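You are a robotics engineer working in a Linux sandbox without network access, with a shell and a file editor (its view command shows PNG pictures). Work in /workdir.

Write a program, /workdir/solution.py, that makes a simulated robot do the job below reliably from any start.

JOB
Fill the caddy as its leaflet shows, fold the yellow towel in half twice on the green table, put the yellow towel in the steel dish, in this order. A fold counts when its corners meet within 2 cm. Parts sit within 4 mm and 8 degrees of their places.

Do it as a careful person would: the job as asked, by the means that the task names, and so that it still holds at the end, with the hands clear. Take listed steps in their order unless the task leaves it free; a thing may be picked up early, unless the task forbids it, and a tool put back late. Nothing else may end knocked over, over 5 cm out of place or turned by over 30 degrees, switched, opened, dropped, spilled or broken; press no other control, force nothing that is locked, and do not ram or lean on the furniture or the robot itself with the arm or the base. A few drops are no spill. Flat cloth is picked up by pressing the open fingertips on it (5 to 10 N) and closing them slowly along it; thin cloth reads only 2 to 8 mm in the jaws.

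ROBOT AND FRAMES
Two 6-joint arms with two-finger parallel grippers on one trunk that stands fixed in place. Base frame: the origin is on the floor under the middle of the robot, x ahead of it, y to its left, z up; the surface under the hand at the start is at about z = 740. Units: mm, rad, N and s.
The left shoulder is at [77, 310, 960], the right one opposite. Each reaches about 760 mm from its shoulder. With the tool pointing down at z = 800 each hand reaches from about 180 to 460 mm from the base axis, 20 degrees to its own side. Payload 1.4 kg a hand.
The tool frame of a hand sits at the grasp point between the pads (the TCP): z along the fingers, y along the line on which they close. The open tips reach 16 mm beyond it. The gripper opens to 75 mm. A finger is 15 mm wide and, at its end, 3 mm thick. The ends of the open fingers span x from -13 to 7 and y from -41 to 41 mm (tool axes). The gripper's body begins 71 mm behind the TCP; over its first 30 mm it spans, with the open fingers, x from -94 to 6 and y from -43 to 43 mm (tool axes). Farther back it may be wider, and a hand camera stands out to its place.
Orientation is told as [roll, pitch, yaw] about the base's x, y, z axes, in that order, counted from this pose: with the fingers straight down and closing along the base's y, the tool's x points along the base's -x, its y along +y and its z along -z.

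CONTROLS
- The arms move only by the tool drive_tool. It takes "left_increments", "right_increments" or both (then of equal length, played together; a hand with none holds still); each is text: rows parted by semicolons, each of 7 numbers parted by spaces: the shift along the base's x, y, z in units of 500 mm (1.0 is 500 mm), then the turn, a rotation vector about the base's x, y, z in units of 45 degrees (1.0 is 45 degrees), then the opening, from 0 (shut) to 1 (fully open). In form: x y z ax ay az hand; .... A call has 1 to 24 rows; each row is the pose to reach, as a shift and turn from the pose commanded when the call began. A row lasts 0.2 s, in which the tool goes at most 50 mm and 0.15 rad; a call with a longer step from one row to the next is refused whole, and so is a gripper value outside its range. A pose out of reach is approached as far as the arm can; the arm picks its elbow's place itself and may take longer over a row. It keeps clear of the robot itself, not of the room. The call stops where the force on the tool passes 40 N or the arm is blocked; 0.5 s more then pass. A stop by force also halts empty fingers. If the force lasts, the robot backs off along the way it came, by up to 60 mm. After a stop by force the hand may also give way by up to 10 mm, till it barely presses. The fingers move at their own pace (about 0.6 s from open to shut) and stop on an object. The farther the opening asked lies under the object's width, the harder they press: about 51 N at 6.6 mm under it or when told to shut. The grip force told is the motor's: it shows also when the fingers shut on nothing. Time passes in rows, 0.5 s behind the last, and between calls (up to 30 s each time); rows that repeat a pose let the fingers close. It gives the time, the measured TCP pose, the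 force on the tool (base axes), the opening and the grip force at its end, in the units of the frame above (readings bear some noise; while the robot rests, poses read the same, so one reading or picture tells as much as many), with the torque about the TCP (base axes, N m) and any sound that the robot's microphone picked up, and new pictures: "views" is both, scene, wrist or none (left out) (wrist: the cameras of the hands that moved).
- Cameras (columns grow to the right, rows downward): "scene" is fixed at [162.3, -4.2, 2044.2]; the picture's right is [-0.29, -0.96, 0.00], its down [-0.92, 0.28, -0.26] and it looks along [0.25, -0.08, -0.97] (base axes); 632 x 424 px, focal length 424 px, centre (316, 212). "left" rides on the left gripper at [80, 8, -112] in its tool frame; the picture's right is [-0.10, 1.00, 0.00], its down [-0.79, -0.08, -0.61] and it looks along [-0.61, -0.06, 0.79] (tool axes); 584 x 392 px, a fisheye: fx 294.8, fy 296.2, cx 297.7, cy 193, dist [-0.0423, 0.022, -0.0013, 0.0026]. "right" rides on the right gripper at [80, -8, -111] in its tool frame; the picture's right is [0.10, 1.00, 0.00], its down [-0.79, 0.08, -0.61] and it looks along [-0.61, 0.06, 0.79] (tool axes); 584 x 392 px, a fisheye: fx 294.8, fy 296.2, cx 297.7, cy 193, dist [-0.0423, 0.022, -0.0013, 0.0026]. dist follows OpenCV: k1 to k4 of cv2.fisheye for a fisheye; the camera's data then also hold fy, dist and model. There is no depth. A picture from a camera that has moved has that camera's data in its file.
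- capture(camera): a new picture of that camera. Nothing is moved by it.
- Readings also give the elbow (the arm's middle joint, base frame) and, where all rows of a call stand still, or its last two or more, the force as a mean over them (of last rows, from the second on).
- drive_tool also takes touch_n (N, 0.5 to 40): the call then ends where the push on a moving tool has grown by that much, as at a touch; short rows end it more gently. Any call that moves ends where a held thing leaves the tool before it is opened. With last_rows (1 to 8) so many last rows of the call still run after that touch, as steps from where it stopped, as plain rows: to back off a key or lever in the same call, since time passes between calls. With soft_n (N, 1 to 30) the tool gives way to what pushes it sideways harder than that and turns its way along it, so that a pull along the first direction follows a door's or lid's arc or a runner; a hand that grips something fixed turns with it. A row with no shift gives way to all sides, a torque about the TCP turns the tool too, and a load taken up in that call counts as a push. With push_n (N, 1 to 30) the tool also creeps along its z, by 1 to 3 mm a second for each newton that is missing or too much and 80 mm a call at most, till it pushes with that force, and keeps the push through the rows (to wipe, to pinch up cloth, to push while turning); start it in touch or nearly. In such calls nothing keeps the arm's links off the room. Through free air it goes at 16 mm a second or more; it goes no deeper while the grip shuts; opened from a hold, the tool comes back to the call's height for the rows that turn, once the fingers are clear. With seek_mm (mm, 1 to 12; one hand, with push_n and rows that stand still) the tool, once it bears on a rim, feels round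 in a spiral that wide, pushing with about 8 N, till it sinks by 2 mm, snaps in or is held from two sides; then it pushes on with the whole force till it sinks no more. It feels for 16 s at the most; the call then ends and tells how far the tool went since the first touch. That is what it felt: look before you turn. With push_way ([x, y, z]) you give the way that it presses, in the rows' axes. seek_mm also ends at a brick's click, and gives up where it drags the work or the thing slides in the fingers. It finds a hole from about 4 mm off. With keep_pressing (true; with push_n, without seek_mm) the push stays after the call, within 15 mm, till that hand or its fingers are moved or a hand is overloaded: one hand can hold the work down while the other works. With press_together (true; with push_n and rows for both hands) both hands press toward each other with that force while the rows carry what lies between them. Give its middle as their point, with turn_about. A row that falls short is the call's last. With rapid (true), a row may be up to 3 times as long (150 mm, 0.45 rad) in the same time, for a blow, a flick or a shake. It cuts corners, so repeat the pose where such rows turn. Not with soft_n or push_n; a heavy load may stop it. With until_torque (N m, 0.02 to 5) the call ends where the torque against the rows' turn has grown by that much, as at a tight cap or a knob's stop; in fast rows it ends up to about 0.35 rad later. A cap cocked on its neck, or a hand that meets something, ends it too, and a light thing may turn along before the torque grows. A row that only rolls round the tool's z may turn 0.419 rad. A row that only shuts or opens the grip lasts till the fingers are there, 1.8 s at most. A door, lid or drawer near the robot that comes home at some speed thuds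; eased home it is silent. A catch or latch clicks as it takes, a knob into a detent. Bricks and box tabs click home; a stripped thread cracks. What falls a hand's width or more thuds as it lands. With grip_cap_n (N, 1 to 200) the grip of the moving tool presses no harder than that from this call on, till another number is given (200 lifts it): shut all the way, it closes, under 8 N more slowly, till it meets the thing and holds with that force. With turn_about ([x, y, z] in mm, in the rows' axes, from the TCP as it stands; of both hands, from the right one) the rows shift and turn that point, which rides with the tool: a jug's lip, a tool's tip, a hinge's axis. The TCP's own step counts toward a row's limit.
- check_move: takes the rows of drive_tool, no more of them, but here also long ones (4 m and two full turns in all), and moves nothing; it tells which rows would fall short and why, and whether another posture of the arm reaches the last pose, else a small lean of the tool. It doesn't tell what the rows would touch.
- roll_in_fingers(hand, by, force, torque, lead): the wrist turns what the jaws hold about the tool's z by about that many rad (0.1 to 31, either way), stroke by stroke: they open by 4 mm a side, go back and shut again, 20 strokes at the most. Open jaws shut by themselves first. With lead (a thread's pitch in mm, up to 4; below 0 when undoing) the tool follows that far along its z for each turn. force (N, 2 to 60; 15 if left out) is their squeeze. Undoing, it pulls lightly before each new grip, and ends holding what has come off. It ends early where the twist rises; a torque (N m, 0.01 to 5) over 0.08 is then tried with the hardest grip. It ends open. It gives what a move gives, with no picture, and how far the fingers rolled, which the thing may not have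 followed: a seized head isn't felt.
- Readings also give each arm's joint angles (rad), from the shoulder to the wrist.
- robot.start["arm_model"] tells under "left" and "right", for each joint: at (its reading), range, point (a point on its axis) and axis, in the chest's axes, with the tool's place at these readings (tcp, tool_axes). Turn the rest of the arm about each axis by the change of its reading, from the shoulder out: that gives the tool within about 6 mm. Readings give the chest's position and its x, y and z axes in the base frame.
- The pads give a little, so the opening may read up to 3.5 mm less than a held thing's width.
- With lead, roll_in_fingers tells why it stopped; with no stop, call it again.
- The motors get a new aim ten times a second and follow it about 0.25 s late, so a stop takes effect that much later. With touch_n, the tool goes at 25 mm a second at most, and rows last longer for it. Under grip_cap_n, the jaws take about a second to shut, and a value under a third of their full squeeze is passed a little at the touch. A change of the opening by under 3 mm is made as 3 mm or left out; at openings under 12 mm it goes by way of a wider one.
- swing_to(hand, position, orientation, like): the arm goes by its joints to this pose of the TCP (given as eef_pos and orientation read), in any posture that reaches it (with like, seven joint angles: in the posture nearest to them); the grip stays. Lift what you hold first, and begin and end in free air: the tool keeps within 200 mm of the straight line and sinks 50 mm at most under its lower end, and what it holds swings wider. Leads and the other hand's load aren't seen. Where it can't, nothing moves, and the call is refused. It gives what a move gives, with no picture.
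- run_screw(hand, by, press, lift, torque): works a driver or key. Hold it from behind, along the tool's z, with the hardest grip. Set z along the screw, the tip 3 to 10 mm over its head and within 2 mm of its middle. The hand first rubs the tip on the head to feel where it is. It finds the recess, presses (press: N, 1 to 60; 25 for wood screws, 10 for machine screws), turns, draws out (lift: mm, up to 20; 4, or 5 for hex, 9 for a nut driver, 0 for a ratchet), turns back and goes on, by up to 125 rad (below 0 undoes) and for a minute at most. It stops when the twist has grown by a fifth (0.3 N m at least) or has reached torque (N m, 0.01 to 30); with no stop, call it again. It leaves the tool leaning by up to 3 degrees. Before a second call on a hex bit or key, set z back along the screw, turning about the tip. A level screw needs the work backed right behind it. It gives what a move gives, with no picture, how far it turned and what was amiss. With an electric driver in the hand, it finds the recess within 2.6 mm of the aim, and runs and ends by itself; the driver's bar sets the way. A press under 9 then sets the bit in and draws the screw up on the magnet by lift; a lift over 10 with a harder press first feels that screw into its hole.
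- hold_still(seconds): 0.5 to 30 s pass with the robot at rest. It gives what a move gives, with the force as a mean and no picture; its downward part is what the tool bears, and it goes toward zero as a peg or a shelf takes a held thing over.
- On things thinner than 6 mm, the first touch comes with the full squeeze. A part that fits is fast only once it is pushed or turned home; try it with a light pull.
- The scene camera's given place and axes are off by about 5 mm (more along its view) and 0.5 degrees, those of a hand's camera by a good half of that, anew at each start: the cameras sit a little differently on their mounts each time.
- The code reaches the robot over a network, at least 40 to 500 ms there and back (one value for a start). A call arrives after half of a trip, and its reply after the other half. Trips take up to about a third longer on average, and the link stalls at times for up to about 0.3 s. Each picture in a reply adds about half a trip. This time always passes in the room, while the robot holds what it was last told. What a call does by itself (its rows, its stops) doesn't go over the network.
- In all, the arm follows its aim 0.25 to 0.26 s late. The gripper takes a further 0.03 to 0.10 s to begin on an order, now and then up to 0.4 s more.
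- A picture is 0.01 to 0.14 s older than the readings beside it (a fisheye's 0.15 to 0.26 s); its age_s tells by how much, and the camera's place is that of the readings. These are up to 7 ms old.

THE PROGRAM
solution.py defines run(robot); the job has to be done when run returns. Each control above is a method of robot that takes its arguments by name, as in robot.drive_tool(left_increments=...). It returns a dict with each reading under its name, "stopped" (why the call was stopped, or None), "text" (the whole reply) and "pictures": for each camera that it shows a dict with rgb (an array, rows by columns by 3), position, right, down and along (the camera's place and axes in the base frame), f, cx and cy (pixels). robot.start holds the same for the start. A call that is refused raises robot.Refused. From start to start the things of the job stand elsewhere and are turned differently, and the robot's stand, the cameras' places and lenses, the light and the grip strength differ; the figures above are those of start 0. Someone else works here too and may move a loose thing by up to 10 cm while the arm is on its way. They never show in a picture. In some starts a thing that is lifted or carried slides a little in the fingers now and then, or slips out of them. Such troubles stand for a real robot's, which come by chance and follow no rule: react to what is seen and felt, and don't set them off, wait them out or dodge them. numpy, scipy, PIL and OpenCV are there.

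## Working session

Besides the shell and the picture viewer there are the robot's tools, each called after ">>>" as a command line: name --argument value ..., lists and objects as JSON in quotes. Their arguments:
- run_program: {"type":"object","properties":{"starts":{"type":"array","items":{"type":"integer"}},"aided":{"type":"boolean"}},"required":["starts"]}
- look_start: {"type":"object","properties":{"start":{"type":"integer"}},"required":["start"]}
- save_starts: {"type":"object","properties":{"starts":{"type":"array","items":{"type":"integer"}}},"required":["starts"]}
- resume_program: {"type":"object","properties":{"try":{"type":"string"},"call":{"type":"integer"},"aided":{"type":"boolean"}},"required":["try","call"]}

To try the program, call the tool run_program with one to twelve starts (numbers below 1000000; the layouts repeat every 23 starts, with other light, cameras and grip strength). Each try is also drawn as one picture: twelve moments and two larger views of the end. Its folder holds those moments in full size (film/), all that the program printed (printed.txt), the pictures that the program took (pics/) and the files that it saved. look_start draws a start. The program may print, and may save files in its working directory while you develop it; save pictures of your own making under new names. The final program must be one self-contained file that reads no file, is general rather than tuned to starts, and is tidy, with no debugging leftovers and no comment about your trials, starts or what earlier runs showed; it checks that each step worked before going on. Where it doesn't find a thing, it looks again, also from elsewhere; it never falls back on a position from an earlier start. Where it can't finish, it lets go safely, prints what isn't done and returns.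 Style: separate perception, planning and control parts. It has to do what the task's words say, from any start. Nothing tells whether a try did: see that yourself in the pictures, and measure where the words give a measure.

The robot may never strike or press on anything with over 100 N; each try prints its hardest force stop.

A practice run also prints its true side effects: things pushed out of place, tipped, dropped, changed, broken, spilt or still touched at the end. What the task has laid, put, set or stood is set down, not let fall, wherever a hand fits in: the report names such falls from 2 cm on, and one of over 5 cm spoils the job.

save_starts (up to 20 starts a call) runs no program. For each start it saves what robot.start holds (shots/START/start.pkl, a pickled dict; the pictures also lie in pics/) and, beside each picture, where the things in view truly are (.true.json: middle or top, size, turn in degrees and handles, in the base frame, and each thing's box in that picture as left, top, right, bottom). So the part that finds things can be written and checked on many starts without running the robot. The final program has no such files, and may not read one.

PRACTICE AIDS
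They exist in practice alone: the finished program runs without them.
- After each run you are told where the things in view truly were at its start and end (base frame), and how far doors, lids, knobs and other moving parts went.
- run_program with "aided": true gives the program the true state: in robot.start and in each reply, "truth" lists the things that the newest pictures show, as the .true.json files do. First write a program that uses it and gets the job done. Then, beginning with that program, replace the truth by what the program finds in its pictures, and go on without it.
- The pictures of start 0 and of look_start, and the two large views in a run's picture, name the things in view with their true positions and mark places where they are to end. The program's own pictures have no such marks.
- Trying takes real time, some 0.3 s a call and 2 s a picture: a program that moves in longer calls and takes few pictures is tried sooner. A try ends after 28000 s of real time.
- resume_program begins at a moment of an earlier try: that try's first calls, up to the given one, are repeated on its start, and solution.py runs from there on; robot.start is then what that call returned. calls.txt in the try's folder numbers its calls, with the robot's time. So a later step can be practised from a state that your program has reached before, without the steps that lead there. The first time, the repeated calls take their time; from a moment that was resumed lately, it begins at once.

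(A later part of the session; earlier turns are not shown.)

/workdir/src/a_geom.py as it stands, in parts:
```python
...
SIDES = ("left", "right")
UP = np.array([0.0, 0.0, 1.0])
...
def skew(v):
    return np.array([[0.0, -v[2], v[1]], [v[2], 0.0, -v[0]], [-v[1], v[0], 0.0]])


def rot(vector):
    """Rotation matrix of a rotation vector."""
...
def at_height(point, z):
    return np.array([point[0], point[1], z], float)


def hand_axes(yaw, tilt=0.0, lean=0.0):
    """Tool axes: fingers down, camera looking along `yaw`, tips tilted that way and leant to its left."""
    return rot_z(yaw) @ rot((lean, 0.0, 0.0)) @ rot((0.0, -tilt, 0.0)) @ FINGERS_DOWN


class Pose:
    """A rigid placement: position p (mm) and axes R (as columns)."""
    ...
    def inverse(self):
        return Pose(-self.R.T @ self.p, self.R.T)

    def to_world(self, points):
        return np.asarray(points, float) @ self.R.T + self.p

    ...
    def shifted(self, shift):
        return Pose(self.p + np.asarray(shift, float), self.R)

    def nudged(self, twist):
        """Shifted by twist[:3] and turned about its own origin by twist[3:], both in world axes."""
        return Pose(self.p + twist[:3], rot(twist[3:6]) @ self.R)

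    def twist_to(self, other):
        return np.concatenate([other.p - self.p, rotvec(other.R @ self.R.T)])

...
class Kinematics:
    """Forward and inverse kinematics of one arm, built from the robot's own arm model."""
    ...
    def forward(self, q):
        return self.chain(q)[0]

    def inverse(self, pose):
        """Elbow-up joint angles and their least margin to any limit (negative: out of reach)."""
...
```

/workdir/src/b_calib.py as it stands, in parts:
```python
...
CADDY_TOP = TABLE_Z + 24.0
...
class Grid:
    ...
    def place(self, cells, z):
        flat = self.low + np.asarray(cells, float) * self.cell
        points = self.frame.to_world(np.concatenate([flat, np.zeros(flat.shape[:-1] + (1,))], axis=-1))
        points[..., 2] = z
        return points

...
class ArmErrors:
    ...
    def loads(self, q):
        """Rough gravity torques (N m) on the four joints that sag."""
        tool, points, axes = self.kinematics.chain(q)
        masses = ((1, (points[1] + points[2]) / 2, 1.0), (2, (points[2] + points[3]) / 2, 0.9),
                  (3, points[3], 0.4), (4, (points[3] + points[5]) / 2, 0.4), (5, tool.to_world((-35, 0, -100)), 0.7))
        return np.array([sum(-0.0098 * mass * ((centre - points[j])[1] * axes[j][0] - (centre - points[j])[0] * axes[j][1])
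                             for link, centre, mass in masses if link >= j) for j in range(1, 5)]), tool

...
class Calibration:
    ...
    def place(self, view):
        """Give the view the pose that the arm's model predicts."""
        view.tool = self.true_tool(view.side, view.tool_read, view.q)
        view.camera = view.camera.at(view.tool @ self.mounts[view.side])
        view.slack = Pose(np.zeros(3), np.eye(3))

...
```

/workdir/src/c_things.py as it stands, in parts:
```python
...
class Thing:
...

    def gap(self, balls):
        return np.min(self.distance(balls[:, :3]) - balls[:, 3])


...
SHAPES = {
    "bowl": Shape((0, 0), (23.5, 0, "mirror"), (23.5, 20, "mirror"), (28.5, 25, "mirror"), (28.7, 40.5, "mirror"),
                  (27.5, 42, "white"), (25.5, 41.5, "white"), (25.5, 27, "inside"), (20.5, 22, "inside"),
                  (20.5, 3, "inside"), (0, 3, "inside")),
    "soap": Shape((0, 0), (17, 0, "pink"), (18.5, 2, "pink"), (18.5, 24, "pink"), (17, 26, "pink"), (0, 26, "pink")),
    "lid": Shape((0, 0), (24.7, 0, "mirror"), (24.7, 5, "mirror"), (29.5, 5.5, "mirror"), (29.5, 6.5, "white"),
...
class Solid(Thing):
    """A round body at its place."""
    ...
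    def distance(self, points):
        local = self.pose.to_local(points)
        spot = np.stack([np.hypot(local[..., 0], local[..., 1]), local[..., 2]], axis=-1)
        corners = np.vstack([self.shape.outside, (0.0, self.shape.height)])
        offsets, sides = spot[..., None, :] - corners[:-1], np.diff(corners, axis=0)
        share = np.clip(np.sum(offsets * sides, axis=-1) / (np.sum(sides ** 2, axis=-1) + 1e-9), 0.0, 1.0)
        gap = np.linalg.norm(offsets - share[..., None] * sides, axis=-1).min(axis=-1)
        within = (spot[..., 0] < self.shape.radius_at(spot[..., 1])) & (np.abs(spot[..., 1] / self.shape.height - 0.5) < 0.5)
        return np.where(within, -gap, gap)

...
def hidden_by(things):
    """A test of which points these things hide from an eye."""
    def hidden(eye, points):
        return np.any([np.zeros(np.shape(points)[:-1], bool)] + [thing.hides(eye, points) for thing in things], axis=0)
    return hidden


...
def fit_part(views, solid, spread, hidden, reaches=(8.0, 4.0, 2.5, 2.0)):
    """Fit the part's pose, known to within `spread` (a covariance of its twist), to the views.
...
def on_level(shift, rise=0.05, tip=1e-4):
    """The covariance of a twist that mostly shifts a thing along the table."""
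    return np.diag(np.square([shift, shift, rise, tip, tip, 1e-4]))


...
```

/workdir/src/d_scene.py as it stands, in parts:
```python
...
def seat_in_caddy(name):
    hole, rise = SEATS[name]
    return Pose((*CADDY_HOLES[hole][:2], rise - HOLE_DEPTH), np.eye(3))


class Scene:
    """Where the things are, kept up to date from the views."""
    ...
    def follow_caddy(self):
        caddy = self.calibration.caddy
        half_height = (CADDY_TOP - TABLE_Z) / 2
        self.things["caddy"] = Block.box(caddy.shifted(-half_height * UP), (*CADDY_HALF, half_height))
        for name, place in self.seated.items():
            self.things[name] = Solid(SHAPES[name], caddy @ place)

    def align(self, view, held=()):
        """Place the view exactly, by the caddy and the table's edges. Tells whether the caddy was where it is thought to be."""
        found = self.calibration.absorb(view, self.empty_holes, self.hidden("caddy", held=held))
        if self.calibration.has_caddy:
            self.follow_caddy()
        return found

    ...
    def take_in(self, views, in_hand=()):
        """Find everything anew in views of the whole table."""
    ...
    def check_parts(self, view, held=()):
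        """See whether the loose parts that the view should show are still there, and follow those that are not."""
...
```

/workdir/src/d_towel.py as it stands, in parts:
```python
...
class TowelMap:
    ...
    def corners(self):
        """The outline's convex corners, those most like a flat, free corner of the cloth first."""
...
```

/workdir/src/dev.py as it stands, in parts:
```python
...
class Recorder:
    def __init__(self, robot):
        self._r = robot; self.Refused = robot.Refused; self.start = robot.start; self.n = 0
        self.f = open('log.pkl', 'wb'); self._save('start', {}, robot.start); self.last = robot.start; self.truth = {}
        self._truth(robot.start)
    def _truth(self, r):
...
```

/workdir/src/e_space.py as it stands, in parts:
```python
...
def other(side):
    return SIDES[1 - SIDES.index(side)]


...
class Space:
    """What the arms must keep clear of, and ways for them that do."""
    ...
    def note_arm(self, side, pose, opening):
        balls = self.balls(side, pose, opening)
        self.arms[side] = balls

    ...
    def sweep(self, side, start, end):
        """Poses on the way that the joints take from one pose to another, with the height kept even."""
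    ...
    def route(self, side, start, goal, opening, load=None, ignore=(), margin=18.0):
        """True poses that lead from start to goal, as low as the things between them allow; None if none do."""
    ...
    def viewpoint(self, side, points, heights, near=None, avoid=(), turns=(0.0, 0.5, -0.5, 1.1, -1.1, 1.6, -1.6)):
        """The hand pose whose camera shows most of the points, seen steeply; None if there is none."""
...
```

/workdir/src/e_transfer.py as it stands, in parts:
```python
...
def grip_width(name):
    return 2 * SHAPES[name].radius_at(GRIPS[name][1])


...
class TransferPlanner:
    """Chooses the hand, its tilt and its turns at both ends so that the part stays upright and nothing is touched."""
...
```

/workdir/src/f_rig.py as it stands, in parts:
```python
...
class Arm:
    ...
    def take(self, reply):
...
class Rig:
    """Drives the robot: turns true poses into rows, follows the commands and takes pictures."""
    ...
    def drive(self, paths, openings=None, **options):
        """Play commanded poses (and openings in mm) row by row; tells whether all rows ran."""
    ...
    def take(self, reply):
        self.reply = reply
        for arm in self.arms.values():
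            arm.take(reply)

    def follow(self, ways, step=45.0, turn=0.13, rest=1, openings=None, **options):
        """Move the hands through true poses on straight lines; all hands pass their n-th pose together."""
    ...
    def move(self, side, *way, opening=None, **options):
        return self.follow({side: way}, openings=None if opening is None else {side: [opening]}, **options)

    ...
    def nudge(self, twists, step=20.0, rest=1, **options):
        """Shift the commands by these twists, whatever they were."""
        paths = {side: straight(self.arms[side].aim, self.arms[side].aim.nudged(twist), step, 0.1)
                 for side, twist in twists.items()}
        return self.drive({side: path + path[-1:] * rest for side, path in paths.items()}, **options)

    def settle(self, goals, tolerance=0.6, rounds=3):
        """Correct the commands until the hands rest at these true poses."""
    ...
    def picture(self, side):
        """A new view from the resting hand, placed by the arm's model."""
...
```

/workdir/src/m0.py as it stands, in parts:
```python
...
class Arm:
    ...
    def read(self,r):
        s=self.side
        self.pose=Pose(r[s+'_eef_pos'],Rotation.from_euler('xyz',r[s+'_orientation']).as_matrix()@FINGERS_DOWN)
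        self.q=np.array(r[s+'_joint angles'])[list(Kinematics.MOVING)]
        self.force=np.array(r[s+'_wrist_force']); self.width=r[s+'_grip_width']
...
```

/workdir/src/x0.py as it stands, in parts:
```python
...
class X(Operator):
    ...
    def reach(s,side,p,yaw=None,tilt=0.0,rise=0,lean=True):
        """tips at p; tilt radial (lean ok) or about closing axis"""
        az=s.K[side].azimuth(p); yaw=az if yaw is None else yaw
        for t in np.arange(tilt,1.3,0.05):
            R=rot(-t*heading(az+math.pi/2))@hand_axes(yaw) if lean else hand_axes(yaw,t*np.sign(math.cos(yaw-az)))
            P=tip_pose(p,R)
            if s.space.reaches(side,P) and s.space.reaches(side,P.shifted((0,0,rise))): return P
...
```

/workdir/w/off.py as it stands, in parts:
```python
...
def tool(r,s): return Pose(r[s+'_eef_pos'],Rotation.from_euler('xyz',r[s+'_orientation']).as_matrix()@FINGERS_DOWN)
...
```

```bash
cd /workdir; python - <<'E'
s=open('/workdir/src/c_things.py').read()
a=s.index('        corners = np.vstack([self.shape.outside, (0.0, self.shape.height)])'); b=s.index('    def gap(self, balls):\n        local')
s=s[:a]+'''        offsets, sides = spot[..., None, :] - self.shape.corners[:-1], np.diff(self.shape.corners, axis=0)
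        share = np.clip(np.sum(offsets * sides, axis=-1) / (np.sum(sides ** 2, axis=-1) + 1e-9), 0.0, 1.0)
        gap = np.linalg.norm(offsets - share[..., None] * sides, axis=-1).min(axis=-1)
        level = offsets[..., 1] / np.where(sides[:, 1] == 0, 1e-9, sides[:, 1])
        walls_beyond = np.sum((level >= 0) & (level < 1) & (offsets[..., 0] < level * sides[:, 0]), axis=-1)
        return np.where(walls_beyond % 2, -gap, gap)

'''+s[b:]
open('/workdir/src/c_things.py','w').write(s)
E
cat > src/g_moves.py <<'E'
from f_rig import *  # build: drop

# Hand poses (x, y, z, yaw, tilt) from which the cameras together see all of the table that the arms reach.
STATIONS = {"left": [(280, 230, 960, -0.15, -0.05), (400, 130, 1000, -0.35, 0.15), (450, 170, 1010, -0.15, 0.45),
                     (460, 400, 1010, 0.1, 0.35), (330, 450, 970, 0.3, 0.05)],
            "right": [(280, -570, 970, -0.6, 0.05), (400, -520, 1010, -0.3, 0.3), (460, -300, 1010, 0.0, 0.45),
                      (410, -130, 1000, 0.2, 0.2), (260, -110, 960, 0.6, 0.0)]}


class Trouble(Exception):
    """A step did not go as planned; whoever asked for it may look again and retry."""


class Load:
    """A part in a hand, at `grip` in the tool frame."""

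    def __init__(self, name, grip):
        self.name, self.shape, self.grip = name, SHAPES[name], grip

    def balls(self):
        balls = self.shape.balls()
        return np.column_stack([self.grip.to_world(balls[:, :3]), balls[:, 3]])

    def solid(self, hand):
        return Solid(self.shape, hand @ self.grip)


class Operator:
    """Planned moves and looks, shared by the steps of the job."""

    def __init__(self, robot):
        self.rig = Rig(robot)
        self.calibration = self.rig.calibration
        self.scene = Scene(self.calibration)
        self.space = Space(self.scene)
        self.loads = {side: None for side in SIDES}

    def note_arms(self):
        for side in SIDES:
            self.space.note_arm(side, self.rig.hand(side), self.rig.arms[side].opening)

    def go(self, side, goal, opening=None, ignore=(), **options):
        """Take the hand to a true pose through free air."""
        self.note_arms()
        width, load = max(self.rig.arms[side].width, opening or 0.0), self.loads[side]
        way = self.space.route(side, self.rig.hand(side), goal, width, load and load.balls(), ignore)
        if way is None:
            raise Trouble(f"the {side} hand has no free way")
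        if not self.rig.move(side, *way, opening=opening, **{"step": 49.5, "turn": 0.148, **options}):
            raise Trouble(f"the {side} hand was stopped on its way")

    def rest_pose(self, side):
        sign = 1.0 if side == "left" else -1.0
        return Pose((260.0, sign * 520.0, 960.0), hand_axes(sign * 0.8, 0.1))

    def park(self, side):
        if np.linalg.norm(self.rig.hand(side).p - self.rest_pose(side).p) > 30.0:
            self.go(side, self.rest_pose(side))

    def look(self, side):
        """A view from the hand, placed exactly; the scene learns from it."""
        view = self.rig.picture(side)
        held = [load.solid(self.rig.hand(hand)) for hand, load in self.loads.items() if load]
        view.shows_caddy = self.scene.align(view, held)
        self.scene.check_parts(view, held)
        return view

    def view(self, side, points, heights, avoid=()):
        """Move the open hand to where its camera shows the points, and look."""
        self.note_arms()
        pose = self.space.viewpoint(side, np.atleast_2d(points), heights, self.rig.hand(side), avoid)
        if pose is None:
            raise Trouble(f"the {side} hand has no place to look from")
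        self.go(side, pose, FULL_OPENING)
        return self.look(side)

    def survey(self, shift=(0.0, 0.0, 0.0)):
        """Look over the whole table with both hands, and find everything anew."""
        views = []
        for side in SIDES if self.scene.things else ():
            self.park(side)
        for stations in zip(*STATIONS.values()):
            goals = {side: Pose(np.add(station[:3], shift), hand_axes(*station[3:]))
                     for side, station in zip(STATIONS, stations)}
            ways = {side: self.space.sweep(side, self.rig.hand(side), goal) for side, goal in goals.items()}
            self.rig.follow(ways, 49.5, 0.148, rest=2)
            views += [self.rig.picture(side) for side in SIDES]
        self.scene.take_in(views, [load.name for load in self.loads.values() if load])
E
cat > src/h_caddy.py <<'E'
from g_moves import *  # build: drop

# ======================================================================================
# Control: filling the caddy
# ======================================================================================


def drop_by(depth):
    return np.array([0.0, 0.0, -depth, 0.0, 0.0, 0.0])


class CaddyWork:
    """Puts the parts into the caddy one by one, watching each from the pick to its seat."""

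    def __init__(self, operator):
        self.operator, self.rig, self.scene, self.space = operator, operator.rig, operator.scene, operator.space
        self.planner = TransferPlanner(self.space)

    def sight(self, side, name, spread):
        """Look at a part on the table; gives it, and the view."""
        view = self.operator.look(side)
        part, share = fit_part([view], self.scene.things[name], spread, self.scene.hidden(name, "towel"))
        note('sight', name, round(share, 2), part.pose.p, self.scene.things[name].pose.p, view.shows_caddy)
        if share < 0.4:
            self.scene.lost.add(name)
            raise Trouble(f"the {name} is not where it was")
        self.scene.things[name] = part
        return part, view

    def pick(self, side, name, stop):
        rig, planned = self.rig, self.scene.things[name].pose.p
        self.operator.park(other(side))
        self.operator.go(side, stop.above, stop.opening)
        part, view = self.sight(side, name, on_level(4.0, 1.0, 0.005))
        if np.linalg.norm(part.pose.p - planned) > 10.0:
            raise Trouble(f"the {name} has been moved")
        above, goal = (view.slack @ pose.shifted(part.pose.p - planned) for pose in (stop.above, stop.pose))
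        rig.move(side, above, goal, step=20.0)
        rig.settle({side: goal}, 0.8, 2)
        part, view = self.sight(side, name, on_level(2.0, 1.0, 0.005))
        goal = view.slack @ stop.pose.shifted(part.pose.p - planned)
        rig.settle({side: goal}, 0.8, 2)
        rig.grip({side: grip_width(name) + 2.0}, 1)
        rig.grip({side: 0.0}, 3)
        note('gripped', name, rig.arms[side].width, goal.twist_to(rig.hand(side))[:3])
        if abs(rig.arms[side].width - grip_width(name) + 1.5) > 4.0:
            raise Trouble(f"the fingers have missed the {name}")
        grip = rig.hand(side).inverse() @ view.slack @ self.scene.things.pop(name).pose
        self.operator.loads[side] = Load(name, grip)
        self.check_grip(side, self.operator.look(side), 0.3)
        rig.move(side, above, step=20.0)

    def check_grip(self, side, view, slide=0.7):
        """Measure how the part sits in the fingers."""
        load = self.operator.loads[side]
        for scale in (1.0, 5.0):
            part = load.solid(view.tool)
            lever = np.eye(6)
            lever[:3, 3:] = -skew(part.pose.p - view.tool.to_world((0.0, 0.0, 8.0)))
            axes = np.kron(np.eye(2), np.column_stack([np.cross(view.tool.R[:, 1], UP), view.tool.R[:, 1], UP]))
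            spread = np.diag(np.square([1.5 * scale, 1.0, slide * scale, 0.008, 0.02 * scale, 1e-4]))
            fitted, share = fit_part([view], part, lever @ axes @ spread @ axes.T @ lever.T, hidden_by([]),
                                     (4.0 * scale, 2.0 * scale, 4.0, 2.5, 2.0))
            note('  grip', round(share, 2), axes.T @ part.pose.twist_to(fitted.pose) * [1, 1, 1, 57, 57, 57], view.shows_caddy)
            if share > 0.5:
                break
        if share > 0.35:
            load.grip = view.tool.inverse() @ fitted.pose
        return share > 0.35

    def aim(self, side, foot):
        """The hand's pose, turned as it is now, that holds its part upright with the foot at this point."""
        hand, grip = self.rig.hand(side), self.operator.loads[side].grip
        part = hand @ grip
        return Pose(foot, rot(np.cross(part.R[:, 2], UP)) @ part.R) @ grip.inverse()

    def line_up(self, side, name, height, tolerance):
        """Bring the part's foot over its seat at this height, by sight."""
        for _ in range(4):
            view = self.operator.look(side)
            self.check_grip(side, view)
            goal = self.aim(side, view.slack.to_world(at_height(self.scene.seat(name).p, height)))
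            miss = (self.rig.hand(side) @ self.operator.loads[side].grip).p - (goal @ self.operator.loads[side].grip).p
            note('line', name, miss)
            if math.hypot(*miss[:2]) < tolerance and abs(miss[2]) < 2.0:
                break
            self.rig.settle({side: goal}, 0.3, 3)
        return goal

    def put(self, side, name, stop):
        rig, load = self.rig, self.operator.loads[side]
        seat = self.scene.seat(name).p
        mouth = CADDY_TOP if SEATS[name][0] == name else self.scene.seat("bowl").p[2] + SHAPES["bowl"].height
        self.operator.go(side, stop.pose.shifted((mouth + 14.0 - seat[2]) * UP))
        for attempt in range(4):
            goal = self.line_up(side, name, mouth + 3.0, 0.4)
            rig.nudge({side: drop_by(9.0)}, step=3.0, rest=2)
            foot = (rig.hand(side) @ load.grip).p
            note('enter', name, foot - (goal @ load.grip).p, rig.arms[side].force)
            if foot[2] < mouth - 2.5:
                break
            rig.nudge({side: drop_by(-12.0)})
        depth = foot[2] - seat[2] - (10.0 if name == "soap" else 0.0)
        rig.nudge({side: drop_by(depth + 1.5)}, step=5.0, rest=2)
        note('down', name, (rig.hand(side) @ load.grip).p - seat, rig.arms[side].force)
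        rig.grip({side: stop.opening}, 2)
        self.operator.loads[side] = None
        self.scene.seated[name] = seat_in_caddy(name)
        self.scene.follow_caddy()
        rig.move(side, rig.hand(side).shifted(stop.above.p - stop.pose.p + 10 * UP), step=20.0)
        view = self.operator.look(side)
        part, share = fit_part([view], self.scene.things[name], on_level(1.0, 5.0, 0.03), self.scene.hidden(name, "bowl"))
        note('seated', name, round(share, 2), self.scene.seat(name).twist_to(part.pose)[:3])

    def install(self, name):
        transfer = self.planner.transfer(name, self.scene.seat(name).p)
        note('==', name, transfer.side, round(math.degrees(math.acos(-transfer.pick.pose.R[2, 2]))), self.rig.reply['t'])
        self.pick(transfer.side, name, transfer.pick)
        stop = self.planner.place(transfer.side, name, self.scene.seat(name).p, self.operator.loads[transfer.side].grip)
        self.put(transfer.side, name, stop)
E
cat >> src/a_geom.py <<'E'


def note(*a):  # build: drop
    import dev; dev.note(*a)  # build: drop
E
cat >> src/dev.py <<'E'
REC=[None]
def note(*a):
    np.set_printoptions(precision=1,suppress=True,linewidth=170)
    with open('dbg.txt','a') as f: print(REC[0].n if REC[0] else '',*[round(float(x),2) if isinstance(x,(float,np.floating)) else x for x in a],file=f)
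E
sed -i 's/        self._truth(robot.start)/        self._truth(robot.start); REC[0] = self/' src/dev.py
sed -i 's/        self.slack = Pose(np.zeros(3), np.eye(3))\n\n    def mask_hand/XX/' src/b_calib.py
cat > solution.py <<'E'
import sys; sys.path.insert(0,'/workdir/src')
from h_caddy import *
import dev,traceback
def run(robot):
    robot=dev.Recorder(robot); op=Operator(robot); op.survey(); work=CaddyWork(op); note('lost',op.scene.lost)
    for name in SEATS:
        for k in range(3):
            try: work.install(name); break
            except Trouble as e:
                note('TROUBLE',e); print(name,e)
                if any(op.loads.values()): return
    for s in SIDES: op.park(s)
E
```

```text
(no output)
```

>>> run_program --starts '[0,3,5,20]' --aided true

```text
start 0: the program ran to its end; ended at 543 s after 476 calls; force stops 0; side effects: none; picture: runs/013_start0/film.png
truly, at the start (base frame, mm): wooden caddy middle [334.0, 148.0, 752.0], turned -96.0 degrees; lather bowl middle [417.0, 372.0, 761.0], turned -16.0 degrees; lather brush middle [556.0, 194.0, 785.0], turned 5.0 degrees; wax stick middle [612.0, -77.0, 768.0], turned -128.0 degrees; aftershave flask middle [515.0, 263.0, 785.0], turned 12.0 degrees; talc shaker middle [639.0, 294.0, 777.0], turned -107.0 degrees; beard oil middle [645.0, 29.0, 772.0], turned 129.0 degrees; soap cake middle [424.0, -49.0, 753.0], turned 31.0 degrees; bowl lid middle [453.0, 175.0, 753.0], turned -81.0 degrees; yellow towel middle [457.0, -196.0, 761.0], its own corners [[446.0, -113.0, 746.0], [368.0, -255.0, 748.0], [489.0, -355.0, 743.0], [538.0, -161.0, 743.0]], 32% lying open; green table top [610.0, -150.0, 740.0], turned -90.0 degrees; steel dish top [445.0,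 -535.0, 744.0], turned -90.0 degrees
truly, at the end (base frame, mm): wooden caddy middle [309.0, 160.0, 752.0], turned -92.0 degrees; lather bowl middle [300.0, 227.0, 775.0], turned -46.0 degrees; lather brush middle [356.0, 150.0, 809.0], turned -25.0 degrees; wax stick middle [306.0, 157.0, 792.0], turned -89.0 degrees; aftershave flask middle [347.0, 104.0, 809.0], turned -33.0 degrees; talc shaker middle [314.0, -4.0, 754.0], turned 178.0 degrees; beard oil middle [645.0, 29.0, 772.0], turned 129.0 degrees; soap cake middle [300.0, 227.0, 771.0], turned 64.0 degrees; bowl lid middle [385.0, 213.0, 765.0], turned -84.0 degrees; yellow towel middle [457.0, -196.0, 761.0], its own corners [[446.0, -113.0, 746.0], [368.0, -255.0, 748.0], [489.0, -355.0, 743.0], [538.0, -161.0, 743.0]], 32% lying open; green table top [610.0, -150.0, 740.0], turned -90.0 degrees; steel dish top [445.0, -535.0, 744.0], turned -90.0 degrees; steel dish middle [445.0, -535.0, 755.0], turned -90.0 degrees; label feeder middle [491.0, 830.0, 777.0], turned -90.0 degrees
oil the oil has been moved
oil the oil is not where it was
oil the oil is not where it was

start 3: the program ran to its end; ended at 566 s after 422 calls; force stops 0; side effects: talc shaker is still touched; picture: runs/013_start3/film.png
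truly, at the start (base frame, mm): wooden caddy middle [233.0, 109.0, 752.0], turned -90.0 degrees; lather bowl middle [262.0, 285.0, 761.0], turned -96.0 degrees; lather brush middle [420.0, -13.0, 785.0], turned -178.0 degrees; wax stick middle [363.0, 171.0, 768.0], turned -72.0 degrees; aftershave flask middle [261.0, -168.0, 785.0], turned -63.0 degrees; talc shaker middle [354.0, 11.0, 777.0], turned 35.0 degrees; beard oil middle [338.0, -89.0, 772.0], turned -40.0 degrees; soap cake middle [419.0, 153.0, 753.0], turned -83.0 degrees; bowl lid middle [449.0, 227.0, 753.0], turned -175.0 degrees; yellow towel middle [326.0, -301.0, 760.0], its own corners [[341.0, -243.0, 743.0], [231.0, -354.0, 749.0], [346.0, -468.0, 743.0], [418.0, -269.0, 743.0]], 34% lying open; green table top [460.0, -250.0, 740.0], turned -90.0 degrees; steel dish top [295.0, -635.0, 744.0], turned -90.0 degrees; label feeder middle [341.0, 730.0, 777.0], turned -90.0 degrees
truly, at the end (base frame, mm): wooden caddy middle [232.0, 109.0, 752.0], turned -90.0 degrees; lather bowl middle [220.0, 176.0, 768.0], turned -129.0 degrees; lather brush middle [253.0, 114.0, 792.0], turned -153.0 degrees; wax stick middle [203.0, 112.0, 775.0], turned -101.0 degrees; aftershave flask middle [251.0, 66.0, 792.0], turned -33.0 degrees; beard oil middle [199.0, 68.0, 779.0], turned -9.0 degrees; bowl lid middle [220.0, 176.0, 796.0], turned 157.0 degrees; yellow towel middle [326.0, -301.0, 760.0], its own corners [[341.0, -243.0, 743.0], [231.0, -354.0, 749.0], [346.0, -468.0, 743.0], [418.0, -269.0, 743.0]], 34% lying open; green table top [460.0, -250.0, 740.0], turned -90.0 degrees; steel dish top [295.0, -635.0, 744.0], turned -90.0 degrees; steel dish middle [295.0, -635.0, 755.0], turned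 -90.0 degrees
truly, parts that move: mailer right inner wall turns from 90 (shut) to 0 (open) degrees: -0 at the start, -0 to -0 on the way, -0 at the end

start 5: the program ran to its end; ended at 512 s after 478 calls; force stops 0; side effects: none; picture: runs/013_start5/film.png
truly, at the start (base frame, mm): wooden caddy middle [375.0, 71.0, 752.0], turned -88.0 degrees; lather bowl middle [329.0, 259.0, 761.0], turned -68.0 degrees; lather brush middle [510.0, 57.0, 785.0], turned -52.0 degrees; wax stick middle [490.0, 246.0, 768.0], turned -128.0 degrees; aftershave flask middle [607.0, 209.0, 785.0], turned 103.0 degrees; talc shaker middle [497.0, 134.0, 777.0], turned -48.0 degrees; beard oil middle [585.0, -126.0, 772.0], turned 150.0 degrees; soap cake middle [636.0, 46.0, 753.0], turned -65.0 degrees; bowl lid middle [548.0, -47.0, 753.0], turned 24.0 degrees; yellow towel middle [443.0, -212.0, 761.0], its own corners [[462.0, -148.0, 743.0], [347.0, -257.0, 752.0], [440.0, -371.0, 743.0], [538.0, -183.0, 743.0]], 33% lying open; green table top [560.0, -200.0, 740.0], turned -90.0 degrees; steel dish top [395.0, -585.0, 744.0], turned -90.0 degrees; label feeder middle [441.0, 780.0, 777.0], turned -90.0 degrees; steel dish middle [395.0, -585.0, 755.0], turned -90.0 degrees
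truly, at the end (base frame, mm): wooden caddy middle [373.0, 68.0, 752.0], turned -87.0 degrees; lather bowl middle [358.0, 133.0, 768.0], turned -90.0 degrees; lather brush middle [394.0, 74.0, 792.0], turned -73.0 degrees; wax stick middle [344.0, 71.0, 775.0], turned -160.0 degrees; aftershave flask middle [394.0, 26.0, 792.0], turned 73.0 degrees; talc shaker middle [363.0, -20.0, 784.0], turned -74.0 degrees; beard oil middle [342.0, 26.0, 779.0], turned -178.0 degrees; bowl lid middle [358.0, 133.0, 796.0], turned 52.0 degrees; yellow towel middle [443.0, -212.0, 761.0], its own corners [[462.0, -148.0, 743.0], [347.0, -257.0, 752.0], [440.0, -371.0, 743.0], [538.0, -183.0, 743.0]], 33% lying open; green table top [560.0, -200.0, 740.0], turned -90.0 degrees; steel dish top [395.0, -585.0, 744.0], turned -90.0 degrees; steel dish middle [395.0, -585.0, 755.0], turned -90.0 degrees

start 20: the program ran to its end; ended at 372 s after 354 calls; force stops 1, the hardest at 40 N; side effects: none; picture: runs/013_start20/film.png
truly, at the start (base frame, mm): wooden caddy middle [281.0, 131.0, 752.0], turned -91.0 degrees; lather bowl middle [632.0, 151.0, 761.0], turned 4.0 degrees; lather brush middle [424.0, -7.0, 785.0], turned -164.0 degrees; wax stick middle [628.0, -31.0, 768.0], turned 149.0 degrees; aftershave flask middle [424.0, 231.0, 785.0], turned -164.0 degrees; talc shaker middle [607.0, 38.0, 777.0], turned -172.0 degrees; beard oil middle [349.0, 280.0, 772.0], turned -171.0 degrees; soap cake middle [468.0, 95.0, 753.0], turned 67.0 degrees; bowl lid middle [627.0, 366.0, 753.0], turned -85.0 degrees; yellow towel middle [418.0, -132.0, 758.0], its own corners [[415.0, -70.0, 743.0], [340.0, -211.0, 749.0], [490.0, -287.0, 743.0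], [500.0, -80.0, 743.0]], 35% lying open; green table top [560.0, -150.0, 740.0], turned -90.0 degrees; steel dish top [395.0, -535.0, 744.0], turned -90.0 degrees
truly, at the end (base frame, mm): wooden caddy middle [281.0, 131.0, 752.0], turned -91.0 degrees; lather brush middle [302.0, 135.0, 792.0], turned 172.0 degrees; wax stick middle [252.0, 136.0, 775.0], turned -169.0 degrees; aftershave flask middle [299.0, 87.0, 792.0], turned 163.0 degrees; talc shaker middle [264.0, 43.0, 784.0], turned 161.0 degrees; beard oil middle [247.0, 91.0, 779.0], turned 143.0 degrees; bowl lid middle [272.0, 198.0, 796.0], turned -136.0 degrees; yellow towel middle [418.0, -132.0, 758.0], its own corners [[415.0, -70.0, 743.0], [340.0, -211.0, 749.0], [490.0, -287.0, 743.0], [500.0, -80.0, 743.0]], 35% lying open; green table top [560.0, -150.0, 740.0], turned -90.0 degrees; steel dish top [395.0, -535.0, 744.0], turned -90.0 degrees; steel dish middle [395.0, -535.0, 755.0], turned -90.0 degrees; label feeder middle [441.0, 830.0, 777.0], turned -90.0 degrees
```

```bash
cd /workdir; head -75 runs/013_start5/dbg.txt | cut -c1-110; grep -E "enter|down|seated|==" runs/013_start20/dbg.txt | cut -c1-100
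```

```text
15 lost set()
15 == bowl left 6 14.4
18 sight bowl 0.89 [325.1 259.9 742.2] [327.  259.2 740. ] True
22 sight bowl 0.6 [325.  260.  742.4] [325.2 259.9 742.2] True
26 gripped bowl 56.7 [-0.4 -0.3  0.6]
27   grip 0.57 [ 0.2 -0.2  0.1  0.   0.2  0. ] True
30   grip 0.53 [-0.3  0.1  0.2 -0.   0.3 -0. ] True
30 line bowl [-0.3 -0.4 11.4]
34   grip 0.52 [-0.3 -0.1  0.2 -0.   0.1 -0. ] True
34 line bowl [-0.4 -0.  -0.9]
38   grip 0.51 [-0.1 -0.   0.1 -0.   0.1 -0. ] True
38 line bowl [-0.4 -0.1 -1.1]
39 enter bowl [ 1.  -0.9 -1.4] [-1.   0.1  3.3]
41   grip 0.51 [-0.1 -0.1  0.1 -0.1  0.  -0. ] True
41 line bowl [-2.4  0.8  0. ]
45   grip 0.51 [-0.1  0.2  0.1  0.   0.2  0. ] True
45 line bowl [ 1.9 -0.4  2.6]
49   grip 0.51 [-0.  -0.1  0.1 -0.  -0.  -0. ] True
49 line bowl [-1.3  0.7 -2.5]
53   grip 0.5 [-0.1 -0.   0.  -0.   0.1  0. ] True
53   grip 0.64 [-1.3  0.   1.3 -0.1 -1.1 -0. ] True
53 line bowl [-0.6  0.9  1.3]
57 enter bowl [ 0.7 -0.5  0.3] [-0.1  0.3  5.6]
59   grip 0.62 [-0.   0.   0.1  0.  -0.  -0. ] True
59 line bowl [-0.5  0.9  1.1]
63   grip 0.61 [-0.1  0.   0.1  0.   0.   0. ] True
63 line bowl [-0.6 -0.2  0.6]
67   grip 0.62 [-0. -0.  0.  0.  0.  0.] True
67 line bowl [-1.1 -0.9 -0.3]
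71   grip 0.61 [-0.1  0.   0.  -0.   0.  -0. ] True
71 line bowl [-0.9  0.  -0.6]
75 enter bowl [-1.8  1.  -4.3] [-1.2  0.5  0.9]
77   grip 0.62 [-0.1  0.   0.1  0.   0.   0. ] True
77 line bowl [-1.   0.4 -0.1]
81   grip 0.58 [-0.1 -0.   0.1 -0.   0.1  0. ] True
81 line bowl [1.2 0.9 1.2]
85   grip 0.61 [-0.  -0.   0.1 -0.  -0.  -0. ] True
85 line bowl [1.6 0.9 1.2]
89   grip 0.66 [-0.  -0.1  0.1 -0.  -0.  -0. ] True
89 line bowl [1.  0.7 0.8]
93 enter bowl [ 0.1  0.6 -0.1] [ 0.1  0.6 10.5]
95 down bowl [-14.    4.9  10.6] [-2.1  1.4 11. ]
98 seated bowl 0.52 [-1.  -1.3  7.4]
98 == soap right 49 106.8
102 sight soap 0.69 [628.8  46.4 742.3] [631.1  44.3 740. ] None
106 sight soap 0.83 [629.2  46.8 742.8] [628.8  46.4 742.3] None
109 gripped soap 32.8 [ 0.2  0.2 -1.2]
110   grip 0.72 [ 2.4  0.5  0.6  0.  -1.3  0. ] None
113   grip 0.68 [-0.5  0.1  0.4 -0.1 -0.4  0. ] True
113 line soap [ 5.1  2.5 14.6]
117   grip 0.5 [-0.5  0.1 -0.  -0.1 -0.1  0. ] True
117   grip 0.56 [-1.8  0.   0.3 -0.1  0.3 -0. ] True
117 line soap [-0.3 -1.7 -1.3]
121   grip 0.57 [-0.1 -0.   0.  -0.   0.3  0. ] True
121 line soap [-0.  -0.1 -0.3]
122 enter soap [ 2.1  2.5 -2.6] [-0.3 -0.8  0.6]
124   grip 0.65 [-0.1 -0.1  0.1 -0.   0.6  0. ] True
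124 line soap [-0.3 -0.6 -0.3]
128   grip 0.63 [-0.3 -0.   0.1 -0.   0.  -0. ] True
128 line soap [ 0.6 -0.2  0.7]
132   grip 0.61 [-0.4 -0.1  0.  -0.   0.   0. ] True
132 line soap [-0.5 -0.5 -0. ]
136   grip 0.65 [-0.1  0.1  0.   0.  -0.  -0. ] True
136 line soap [ 0.3 -0.   1.5]
137 enter soap [ 1.7  3.3 -2.4] [0.6 1.2 0.5]
139   grip 0.52 [-0.1  0.  -0.1 -0.1 -0.2 -0. ] True
139 line soap [-1.8 -0.9 -0.8]
143   grip 0.58 [ 0.1 -0.   0.2 -0.1  0.1  0. ] True
143 line soap [-0.2  0.7  1.5]
147   grip 0.67 [ 0.2 -0.1  0.   0.   0.2  0. ] True
147 line soap [0.4 0.7 1.2]
151   grip 0.53 [-0.4 -0.   0.   0.  -0.1 -0. ] True
151 line soap [ 0.3 -0.3  0.3]
155 enter soap [ 1.2  0.1 -8.1] [-1.3 -1.9  0.5]
156 down soap [ 1.9  1.4 15.2] [-2.1 -2.2  3.5]
15 == bowl left 32 14.4
38 enter bowl [-2.2  3.   4.6] [0.7 0.8 0.2]
48 enter bowl [ 1.6 -0.4  7.2] [-0.1  0.2 -0.2]
59 enter bowl [ 2.3 -0.3  4.9] [-1.2  1.   0.4]
70 enter bowl [ 2.8 -0.6  5.8] [ 0.4 -0.2 -0.6]
72 down bowl [ 2.1 -0.3 29.2] [-0.6  0.6 -0.7]
75 seated bowl 0.08 [-0.3 -0.2 -0.6]
75 == soap left 6 76.4
103 enter soap [ 0.2  0.3 -7.1] [-0.1 -0.2  0.6]
104 down soap [ 0.7 -0.4  8.6] [-0.3 -0.1  2.3]
107 seated soap 0.0 [0. 0. 0.]
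107 == lid left 23 112.6
136 enter lid [-0.5 -0.4 -4.1] [-2.1  0.7  7.7]
154 enter lid [ 0.3 -0.1 -3.4] [-2.5  1.1  7.7]
165 enter lid [ 1.   0.  -3.9] [-2.   0.5  7.1]
176 enter lid [ 1.2 -0.5 -4.2] [-2.6  1.1  8.4]
178 down lid [ 2.8 -0.6  7.6] [-0.3 -0.3  1.1]
181 seated lid 0.85 [1.4 0.4 4. ]
181 == wax right 40 181.4
198 enter wax [ 0.1  1.5 -6.6] [-0.3 -0.1  0.5]
199 down wax [1.2 3.  3.9] [-1.5 -2.1  5. ]
202 seated wax 0.66 [0.1 0.4 2.7]
202 == oil left 6 210.1
233 enter oil [ 1.4 -0.9 -7. ] [ 0.  -0.4  1.2]
234 down oil [ 2.9 -2.6 -0.3] [-0.3  0.   2.8]
237 seated oil 0.86 [ 1.  -1.4  0.5]
237 == talc left 32 251.6
264 enter talc [ 0.2 -0.5 -8.1] [ 0.4 -0.3  0.5]
265 down talc [ 1.1 -1.1  4.4] [-2.2  2.4  9.3]
268 seated talc 0.66 [0.2 0.1 5.6]
268 == flask left 6 284.4
297 enter flask [ 3.8 -3.2 -3.5] [-0.4  0.2  1.4]
315 enter flask [ 1.1 -0.9 -7.5] [-0.4 -0.1 -0.2]
316 down flask [ 1.4 -1.3  2.5] [-0.3  0.4  5.3]
319 seated flask 0.69 [ 0.6 -0.6 -1.3]
319 == brush left 6 333.9
349 enter brush [ 1.4 -1.1 -5.5] [-0.4  0.1  0.6]
350 down brush [ 2.3 -0.8  1.9] [-0.3 -0.5  4.9]
353 seated brush 0.74 [ 0.9 -0.7 -0. ]
```

```bash
cd /workdir; cat > w/f1.py <<'E'
import sys; sys.path.insert(0,'/workdir/w')
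from off import *
import pickle
def series(run,side):
    L=dev.load(f'/workdir/runs/{run}/log.pkl',False); st=L[0][3]; K=Kinematics(st['arm_model'][side],np.array(st['chest position'])); aim=tool(st,side); out=[]
    for n,name,kw,r in L[1:]:
        if name!='drive_tool' or side+'_increments' not in kw: continue
        row=np.array(kw[side+'_increments'].split(';')[-1].split(),float); aim=aim.nudged(np.r_[row[:3]*500,row[3:6]*math.pi/4]); rd=tool(r,side)
        if r['stopped'] or 'out of reach' in r['text']: aim=rd
        out.append((n,K.inverse(aim)[0],K.inverse(rd)[0],aim.twist_to(rd),np.array(r.get(side+'_mean force',r[side+'_wrist_force']))))
    return out
if __name__=='__main__':
    S=series('013_start5','left'); np.set_printoptions(precision=1,suppress=True,linewidth=200)
    for a,b in list(zip(S,S[1:]))[4:38]: print(b[0],'dcmd',(b[1]-a[1]).clip(-.099,.099)*1e3,'dq',(b[2]-a[2]).clip(-.099,.099)*1e3,'err',(b[2]-b[1])*1e3)
    import matplotlib
E
python w/f1.py 2>&1 | cut -c1-170
```

```text
17 dcmd [ 99.   24.4  99.  -99.  -13.8  99. ] dq [ 99.   18.8  99.  -99.  -11.7  99. ] err [-2.3 -2.  -7.4  6.7 -2.4 -5.6]
19 dcmd [ -1.4  75.2  33.8 -99.    0.1  -0.6] dq [ -0.   78.3  31.4 -99.    1.1   2. ] err [-0.9  1.1 -9.7  9.6 -1.4 -2.9]
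20 dcmd [ 0.8 -1.1  9.7 -9.6  1.2  2.8] dq [-0.3 -1.4 11.3 -8.8 -0.1 -0.3] err [-2.   0.8 -8.2 10.4 -2.7 -6. ]
21 dcmd [ 1.2  0.2 -1.5 -0.7  1.3  3.2] dq [  2.7  -0.5   5.6 -10.1   2.8   9.7] err [-0.5  0.  -1.1  0.9 -1.2  0.4]
23 dcmd [-0.5 -0.3 -7.6 10.9 -0.6 -6.8] dq [-1.2  0.8 -0.8  3.  -1.5 -6.1] err [-1.1  1.1  5.7 -7.  -2.1  1.1]
24 dcmd [ 0.5 -1.3 -6.6  7.8  0.7 -0.7] dq [-0.3 -0.3 -4.7  8.  -0.2 -1.3] err [-2.   2.1  7.7 -6.7 -3.   0.5]
25 dcmd [0. 0. 0. 0. 0. 0.] dq [-0.2  0.9 -6.   8.1 -0.1 -0.2] err [-2.2  3.   1.7  1.3 -3.1  0.3]
26 dcmd [0. 0. 0. 0. 0. 0.] dq [ 3.  -1.6  0.5 -0.8  2.1  0. ] err [ 0.8  1.4  2.1  0.5 -1.   0.3]
28 dcmd [ -1.9 -76.4 -33.2  99.   -2.3   1.6] dq [ -0.8 -72.3 -27.   99.   -0.   -0.8] err [ 1.9  5.5  8.4 -9.2  1.2 -2.1]
29 dcmd [ 99.   99.  -99.   99.   -6.8  -9.3] dq [ 99.   99.  -99.   99.   -7.1  -6.2] err [-0.5 -3.6  2.5 -3.   0.9  1. ]
31 dcmd [ -1.6  21.   19.  -41.7  -0.6  -1.5] dq [  0.5  22.2  19.  -39.2  -0.    0.5] err [ 1.6 -2.5  2.6 -0.5  1.5  3.1]
32 dcmd [-1.7 -1.1 -0.  -2.6 -0.6 -1.7] dq [-1.4  0.2  0.6 -0.8 -0.1 -1.4] err [ 1.9 -1.1  3.1  1.3  2.   3.3]
33 dcmd [-0.3 -1.4 -0.5 -1.9 -0.5 -0.3] dq [-1.4  3.4 -3.4 -2.  -1.2 -3.4] err [0.8 3.6 0.3 1.2 1.3 0.2]
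35 dcmd [-0.1 -3.7  1.5 -1.   0.8 -0.1] dq [-0.7  0.8 -1.   2.2 -1.1 -0.7] err [ 0.2  8.1 -2.3  4.4 -0.6 -0.3]
36 dcmd [ 0.6 -4.5  2.6 -3.2  1.9  0.5] dq [ 1.6 -1.8  3.4 -5.5  2.1 -0.4] err [ 1.2 10.8 -1.5  2.1 -0.4 -1.3]
37 dcmd [-1.  -2.6 -0.8  2.2 -0.1  1. ] dq [-1.  -0.4  0.2  0.2  0.1  1. ] err [ 1.1 13.  -0.6  0.2 -0.2 -1.3]
39 dcmd [  0.   18.5  12.4 -31.    0.    0. ] dq [ 0.2  1.1 -0.5 -5.6  0.1  0.2] err [  1.4  -4.4 -13.5  25.5  -0.1  -1.1]
40 dcmd [  0.  -24.5 -16.8  41.3   0.    0. ] dq [ 1.1 -1.1 -2.5 17.6 -0.4 -0.9] err [ 2.5 19.   0.8  1.8 -0.5 -1.9]
42 dcmd [ -0.2  -4.8   6.5 -15.    1.8  -0.3] dq [ -0.7 -12.    5.6 -14.6   0.6   0.2] err [ 1.9 11.8 -0.1  2.3 -1.8 -1.4]
43 dcmd [ 0.5  7.3  1.3 -1.   1.8 -0.5] dq [ 0.7  0.   0.7 -1.7  4.1  0.7] err [ 2.1  4.5 -0.7  1.7  0.5 -0.2]
44 dcmd [-0.1  7.5  0.4  0.7 -2.3 -1.2] dq [-0.   1.1 -0.9 -0.3 -0.  -0. ] err [ 2.2 -1.9 -2.   0.7  2.8  1. ]
46 dcmd [-0.   4.5  5.5 -4.6 -2.3  0.2] dq [-0.7  6.5  4.1 -2.6 -2.3 -1.7] err [ 1.5  0.1 -3.4  2.7  2.8 -0.8]
47 dcmd [ 0.8 -2.3  1.5 -1.8 -0.2  2. ] dq [-0.2 -0.1  0.2 -0.1 -0.  -0.2] err [ 0.4  2.3 -4.7  4.5  2.9 -3.1]
48 dcmd [ 1.1 -2.2  1.3 -1.8 -0.2  2.3] dq [ 0.4  0.8  8.7 -9.5 -2.   0.4] err [-0.3  5.3  2.6 -3.3  1.1 -5. ]
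50 dcmd [ 1.5 -2.8 -7.6  8.   2.6  1.3] dq [ 0.6 -2.6 -2.4  5.  -0.  -0.4] err [-1.3  5.5  7.9 -6.2 -1.5 -6.8]
51 dcmd [ 1.  -0.2 -5.3  3.   2.6  1.7] dq [ 1.1  0.8 -4.4  2.4  2.7  8.1] err [-1.1  6.6  8.8 -6.8 -1.5 -0.4]
52 dcmd [-0.1 -0.9 -1.1  0.8  0.1 -6.4] dq [ 0.5  0.2 -3.7  3.6  0.6 -4.5] err [-0.5  7.8  6.2 -4.1 -1.   1.5]
54 dcmd [  1.9  23.1 -29.2  24.    1.1   1.8] dq [  2.7  11.6 -26.1  17.4   2.1   2.7] err [  0.3  -3.7   9.3 -10.6   0.    2.3]
55 dcmd [-1.  11.3 -3.1  6.7 -1.  -1.2] dq [-1.7 11.6 -7.7 11.1 -0.6 -1.6] err [-0.3 -3.3  4.7 -6.3  0.4  1.9]
56 dcmd [ 0.6 -0.6  4.4 -3.9 -0.7  0.4] dq [ 0.8 -1.1  1.7 -1.6  0.  -0.2] err [-0.1 -3.8  1.9 -3.9  1.2  1.3]
57 dcmd [  0.   18.6  11.7 -30.3   0.    0. ] dq [ 0.8  1.6 -0.7 -0.9 -0.1 -1.2] err [  0.7 -20.9 -10.4  25.5   1.1   0.1]
58 dcmd [  0.  -24.6 -15.8  40.5   0.    0. ] dq [-3.3 -1.6  0.1  6.5 -0.1  0.7] err [-2.7  2.1  5.5 -8.4  1.   0.8]
60 dcmd [ 1.1  1.5  2.4 -7.7 -0.7  1.1] dq [ 3.3 -0.3 -0.5  0.7  0.   0.3] err [-0.5  0.3  2.7  0.   1.7 -0.1]
61 dcmd [-2.2  1.8  2.8 -8.4 -0.7  0.8] dq [-2.2  1.6  0.9 -4.6 -3.  -0.2] err [-0.5  0.1  0.9  3.9 -0.5 -1.2]
Traceback (most recent call last):
  File "/workdir/w/f1.py", line 15, in <module>
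    import matplotlib
ModuleNotFoundError: No module named 'matplotlib'
```

```bash
cd /workdir; cp solution.py w/sol_caddy.py; cat > solution.py <<'E'
import sys; sys.path.insert(0,'/workdir/src')
from h_caddy import *
import dev
def run(robot):
    robot=dev.Recorder(robot); op=Operator(robot); rig=op.rig; s='left'; arm=rig.arms[s]; K=arm.kinematics
    rig.move(s,Pose((380,300,900),hand_axes(0,0.1)),rest=3)
    def rep(tag): note(tag,round(rig.reply['t'],1),(K.inverse(arm.read)[0]-K.inverse(arm.aim)[0])*1e3,arm.aim.twist_to(arm.read)[:3])
    for tw in ((0,0,-30),(30,30,0),(-30,-30,30)):
        rig.nudge({s:np.array([*tw,0,0,0.])},rest=0); rep('step')
        for k in range(4): rig.take(robot.hold_still(seconds=.5)); rep(' hold')
        rig.take(robot.hold_still(seconds=3)); rep(' hold3')
    q=K.inverse(arm.aim)[0]
    for d in [3]*7+[-3]*9:
        q=q+d*1e-3*np.array([.5,1,1,-1,1,1]); rig.drive({s:[K.forward(q)]}); rep('stair%d'%d)
    for amp in (1,-1):
        rig.drive({s:[K.forward(q+amp*a*1e-3*np.array([.5,1,1,-1,1,1])) for a in (20,20,-15,-15,12,12,-10,-10,8,8,-6,-6,4,0)]}); rep('dither')
        rig.take(robot.hold_still(seconds=2)); rep(' hold')
E
```

```text
(no output)
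```

>>> run_program --starts '[5,20]' --aided true

```text
start 5: the program ran to its end; ended at 55 s after 39 calls; force stops 0; side effects: none; picture: runs/014_start5/film.png
truly, at the start (base frame, mm): wooden caddy middle [375.0, 71.0, 752.0], turned -88.0 degrees; lather bowl middle [329.0, 259.0, 761.0], turned -68.0 degrees; lather brush middle [510.0, 57.0, 785.0], turned -52.0 degrees; wax stick middle [490.0, 246.0, 768.0], turned -128.0 degrees; aftershave flask middle [607.0, 209.0, 785.0], turned 103.0 degrees; talc shaker middle [497.0, 134.0, 777.0], turned -48.0 degrees; beard oil middle [585.0, -126.0, 772.0], turned 150.0 degrees; soap cake middle [636.0, 46.0, 753.0], turned -65.0 degrees; bowl lid middle [548.0, -47.0, 753.0], turned 24.0 degrees; yellow towel middle [443.0, -212.0, 761.0], its own corners [[462.0, -148.0, 743.0], [347.0, -257.0, 752.0], [440.0, -371.0, 743.0], [538.0, -183.0, 743.0]], 33% lying open; green table top [560.0, -200.0, 740.0], turned -90.0 degrees; steel dish top [395.0, -585.0, 744.0], turned -90.0 degrees; label feeder middle [441.0, 780.0, 777.0], turned -90.0 degrees; steel dish middle [395.0, -585.0, 755.0], turned -90.0 degrees
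truly, at the end (base frame, mm): wooden caddy middle [375.0, 71.0, 752.0], turned -88.0 degrees; lather bowl middle [329.0, 259.0, 761.0], turned -68.0 degrees; lather brush middle [510.0, 57.0, 785.0], turned -52.0 degrees; wax stick middle [490.0, 246.0, 768.0], turned -128.0 degrees; aftershave flask middle [607.0, 209.0, 785.0], turned 103.0 degrees; talc shaker middle [497.0, 134.0, 777.0], turned -48.0 degrees; beard oil middle [585.0, -126.0, 772.0], turned 150.0 degrees; soap cake middle [636.0, 46.0, 753.0], turned -65.0 degrees; bowl lid middle [548.0, -47.0, 753.0], turned 24.0 degrees; yellow towel middle [443.0, -212.0, 761.0], its own corners [[462.0, -148.0, 743.0], [347.0, -257.0, 752.0], [440.0, -371.0, 743.0], [538.0, -183.0, 743.0]], 33% lying open; green table top [560.0, -200.0, 740.0], turned -90.0 degrees; steel dish top [395.0, -585.0, 744.0], turned -90.0 degrees; steel dish middle [395.0, -585.0, 755.0], turned -90.0 degrees

start 20: the program ran to its end; ended at 53 s after 39 calls; force stops 0; side effects: none; picture: runs/014_start20/film.png
truly, at the start (base frame, mm): wooden caddy middle [281.0, 131.0, 752.0], turned -91.0 degrees; lather bowl middle [632.0, 151.0, 761.0], turned 4.0 degrees; lather brush middle [424.0, -7.0, 785.0], turned -164.0 degrees; wax stick middle [628.0, -31.0, 768.0], turned 149.0 degrees; aftershave flask middle [424.0, 231.0, 785.0], turned -164.0 degrees; talc shaker middle [607.0, 38.0, 777.0], turned -172.0 degrees; beard oil middle [349.0, 280.0, 772.0], turned -171.0 degrees; soap cake middle [468.0, 95.0, 753.0], turned 67.0 degrees; bowl lid middle [627.0, 366.0, 753.0], turned -85.0 degrees; yellow towel middle [418.0, -132.0, 758.0], its own corners [[415.0, -70.0, 743.0],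 [340.0, -211.0, 749.0], [490.0, -287.0, 743.0], [500.0, -80.0, 743.0]], 35% lying open; green table top [560.0, -150.0, 740.0], turned -90.0 degrees; steel dish top [395.0, -535.0, 744.0], turned -90.0 degrees
truly, at the end (base frame, mm): wooden caddy middle [281.0, 131.0, 752.0], turned -91.0 degrees; lather bowl middle [632.0, 151.0, 761.0], turned 4.0 degrees; lather brush middle [424.0, -7.0, 785.0], turned -164.0 degrees; wax stick middle [628.0, -31.0, 768.0], turned 149.0 degrees; aftershave flask middle [424.0, 231.0, 785.0], turned -164.0 degrees; talc shaker middle [607.0, 38.0, 777.0], turned -172.0 degrees; beard oil middle [349.0, 280.0, 772.0], turned -171.0 degrees; soap cake middle [468.0, 95.0, 753.0], turned 67.0 degrees; bowl lid middle [627.0, 366.0, 753.0], turned -85.0 degrees; yellow towel middle [418.0, -132.0, 758.0], its own corners [[415.0, -70.0, 743.0], [340.0, -211.0, 749.0], [490.0, -287.0, 743.0], [500.0, -80.0, 743.0]], 35% lying open; green table top [560.0, -150.0, 740.0], turned -90.0 degrees; steel dish top [395.0, -535.0, 744.0], turned -90.0 degrees; caddy leaflet middle [783.0, 102.0, 873.0], turned -90.0 degrees
```

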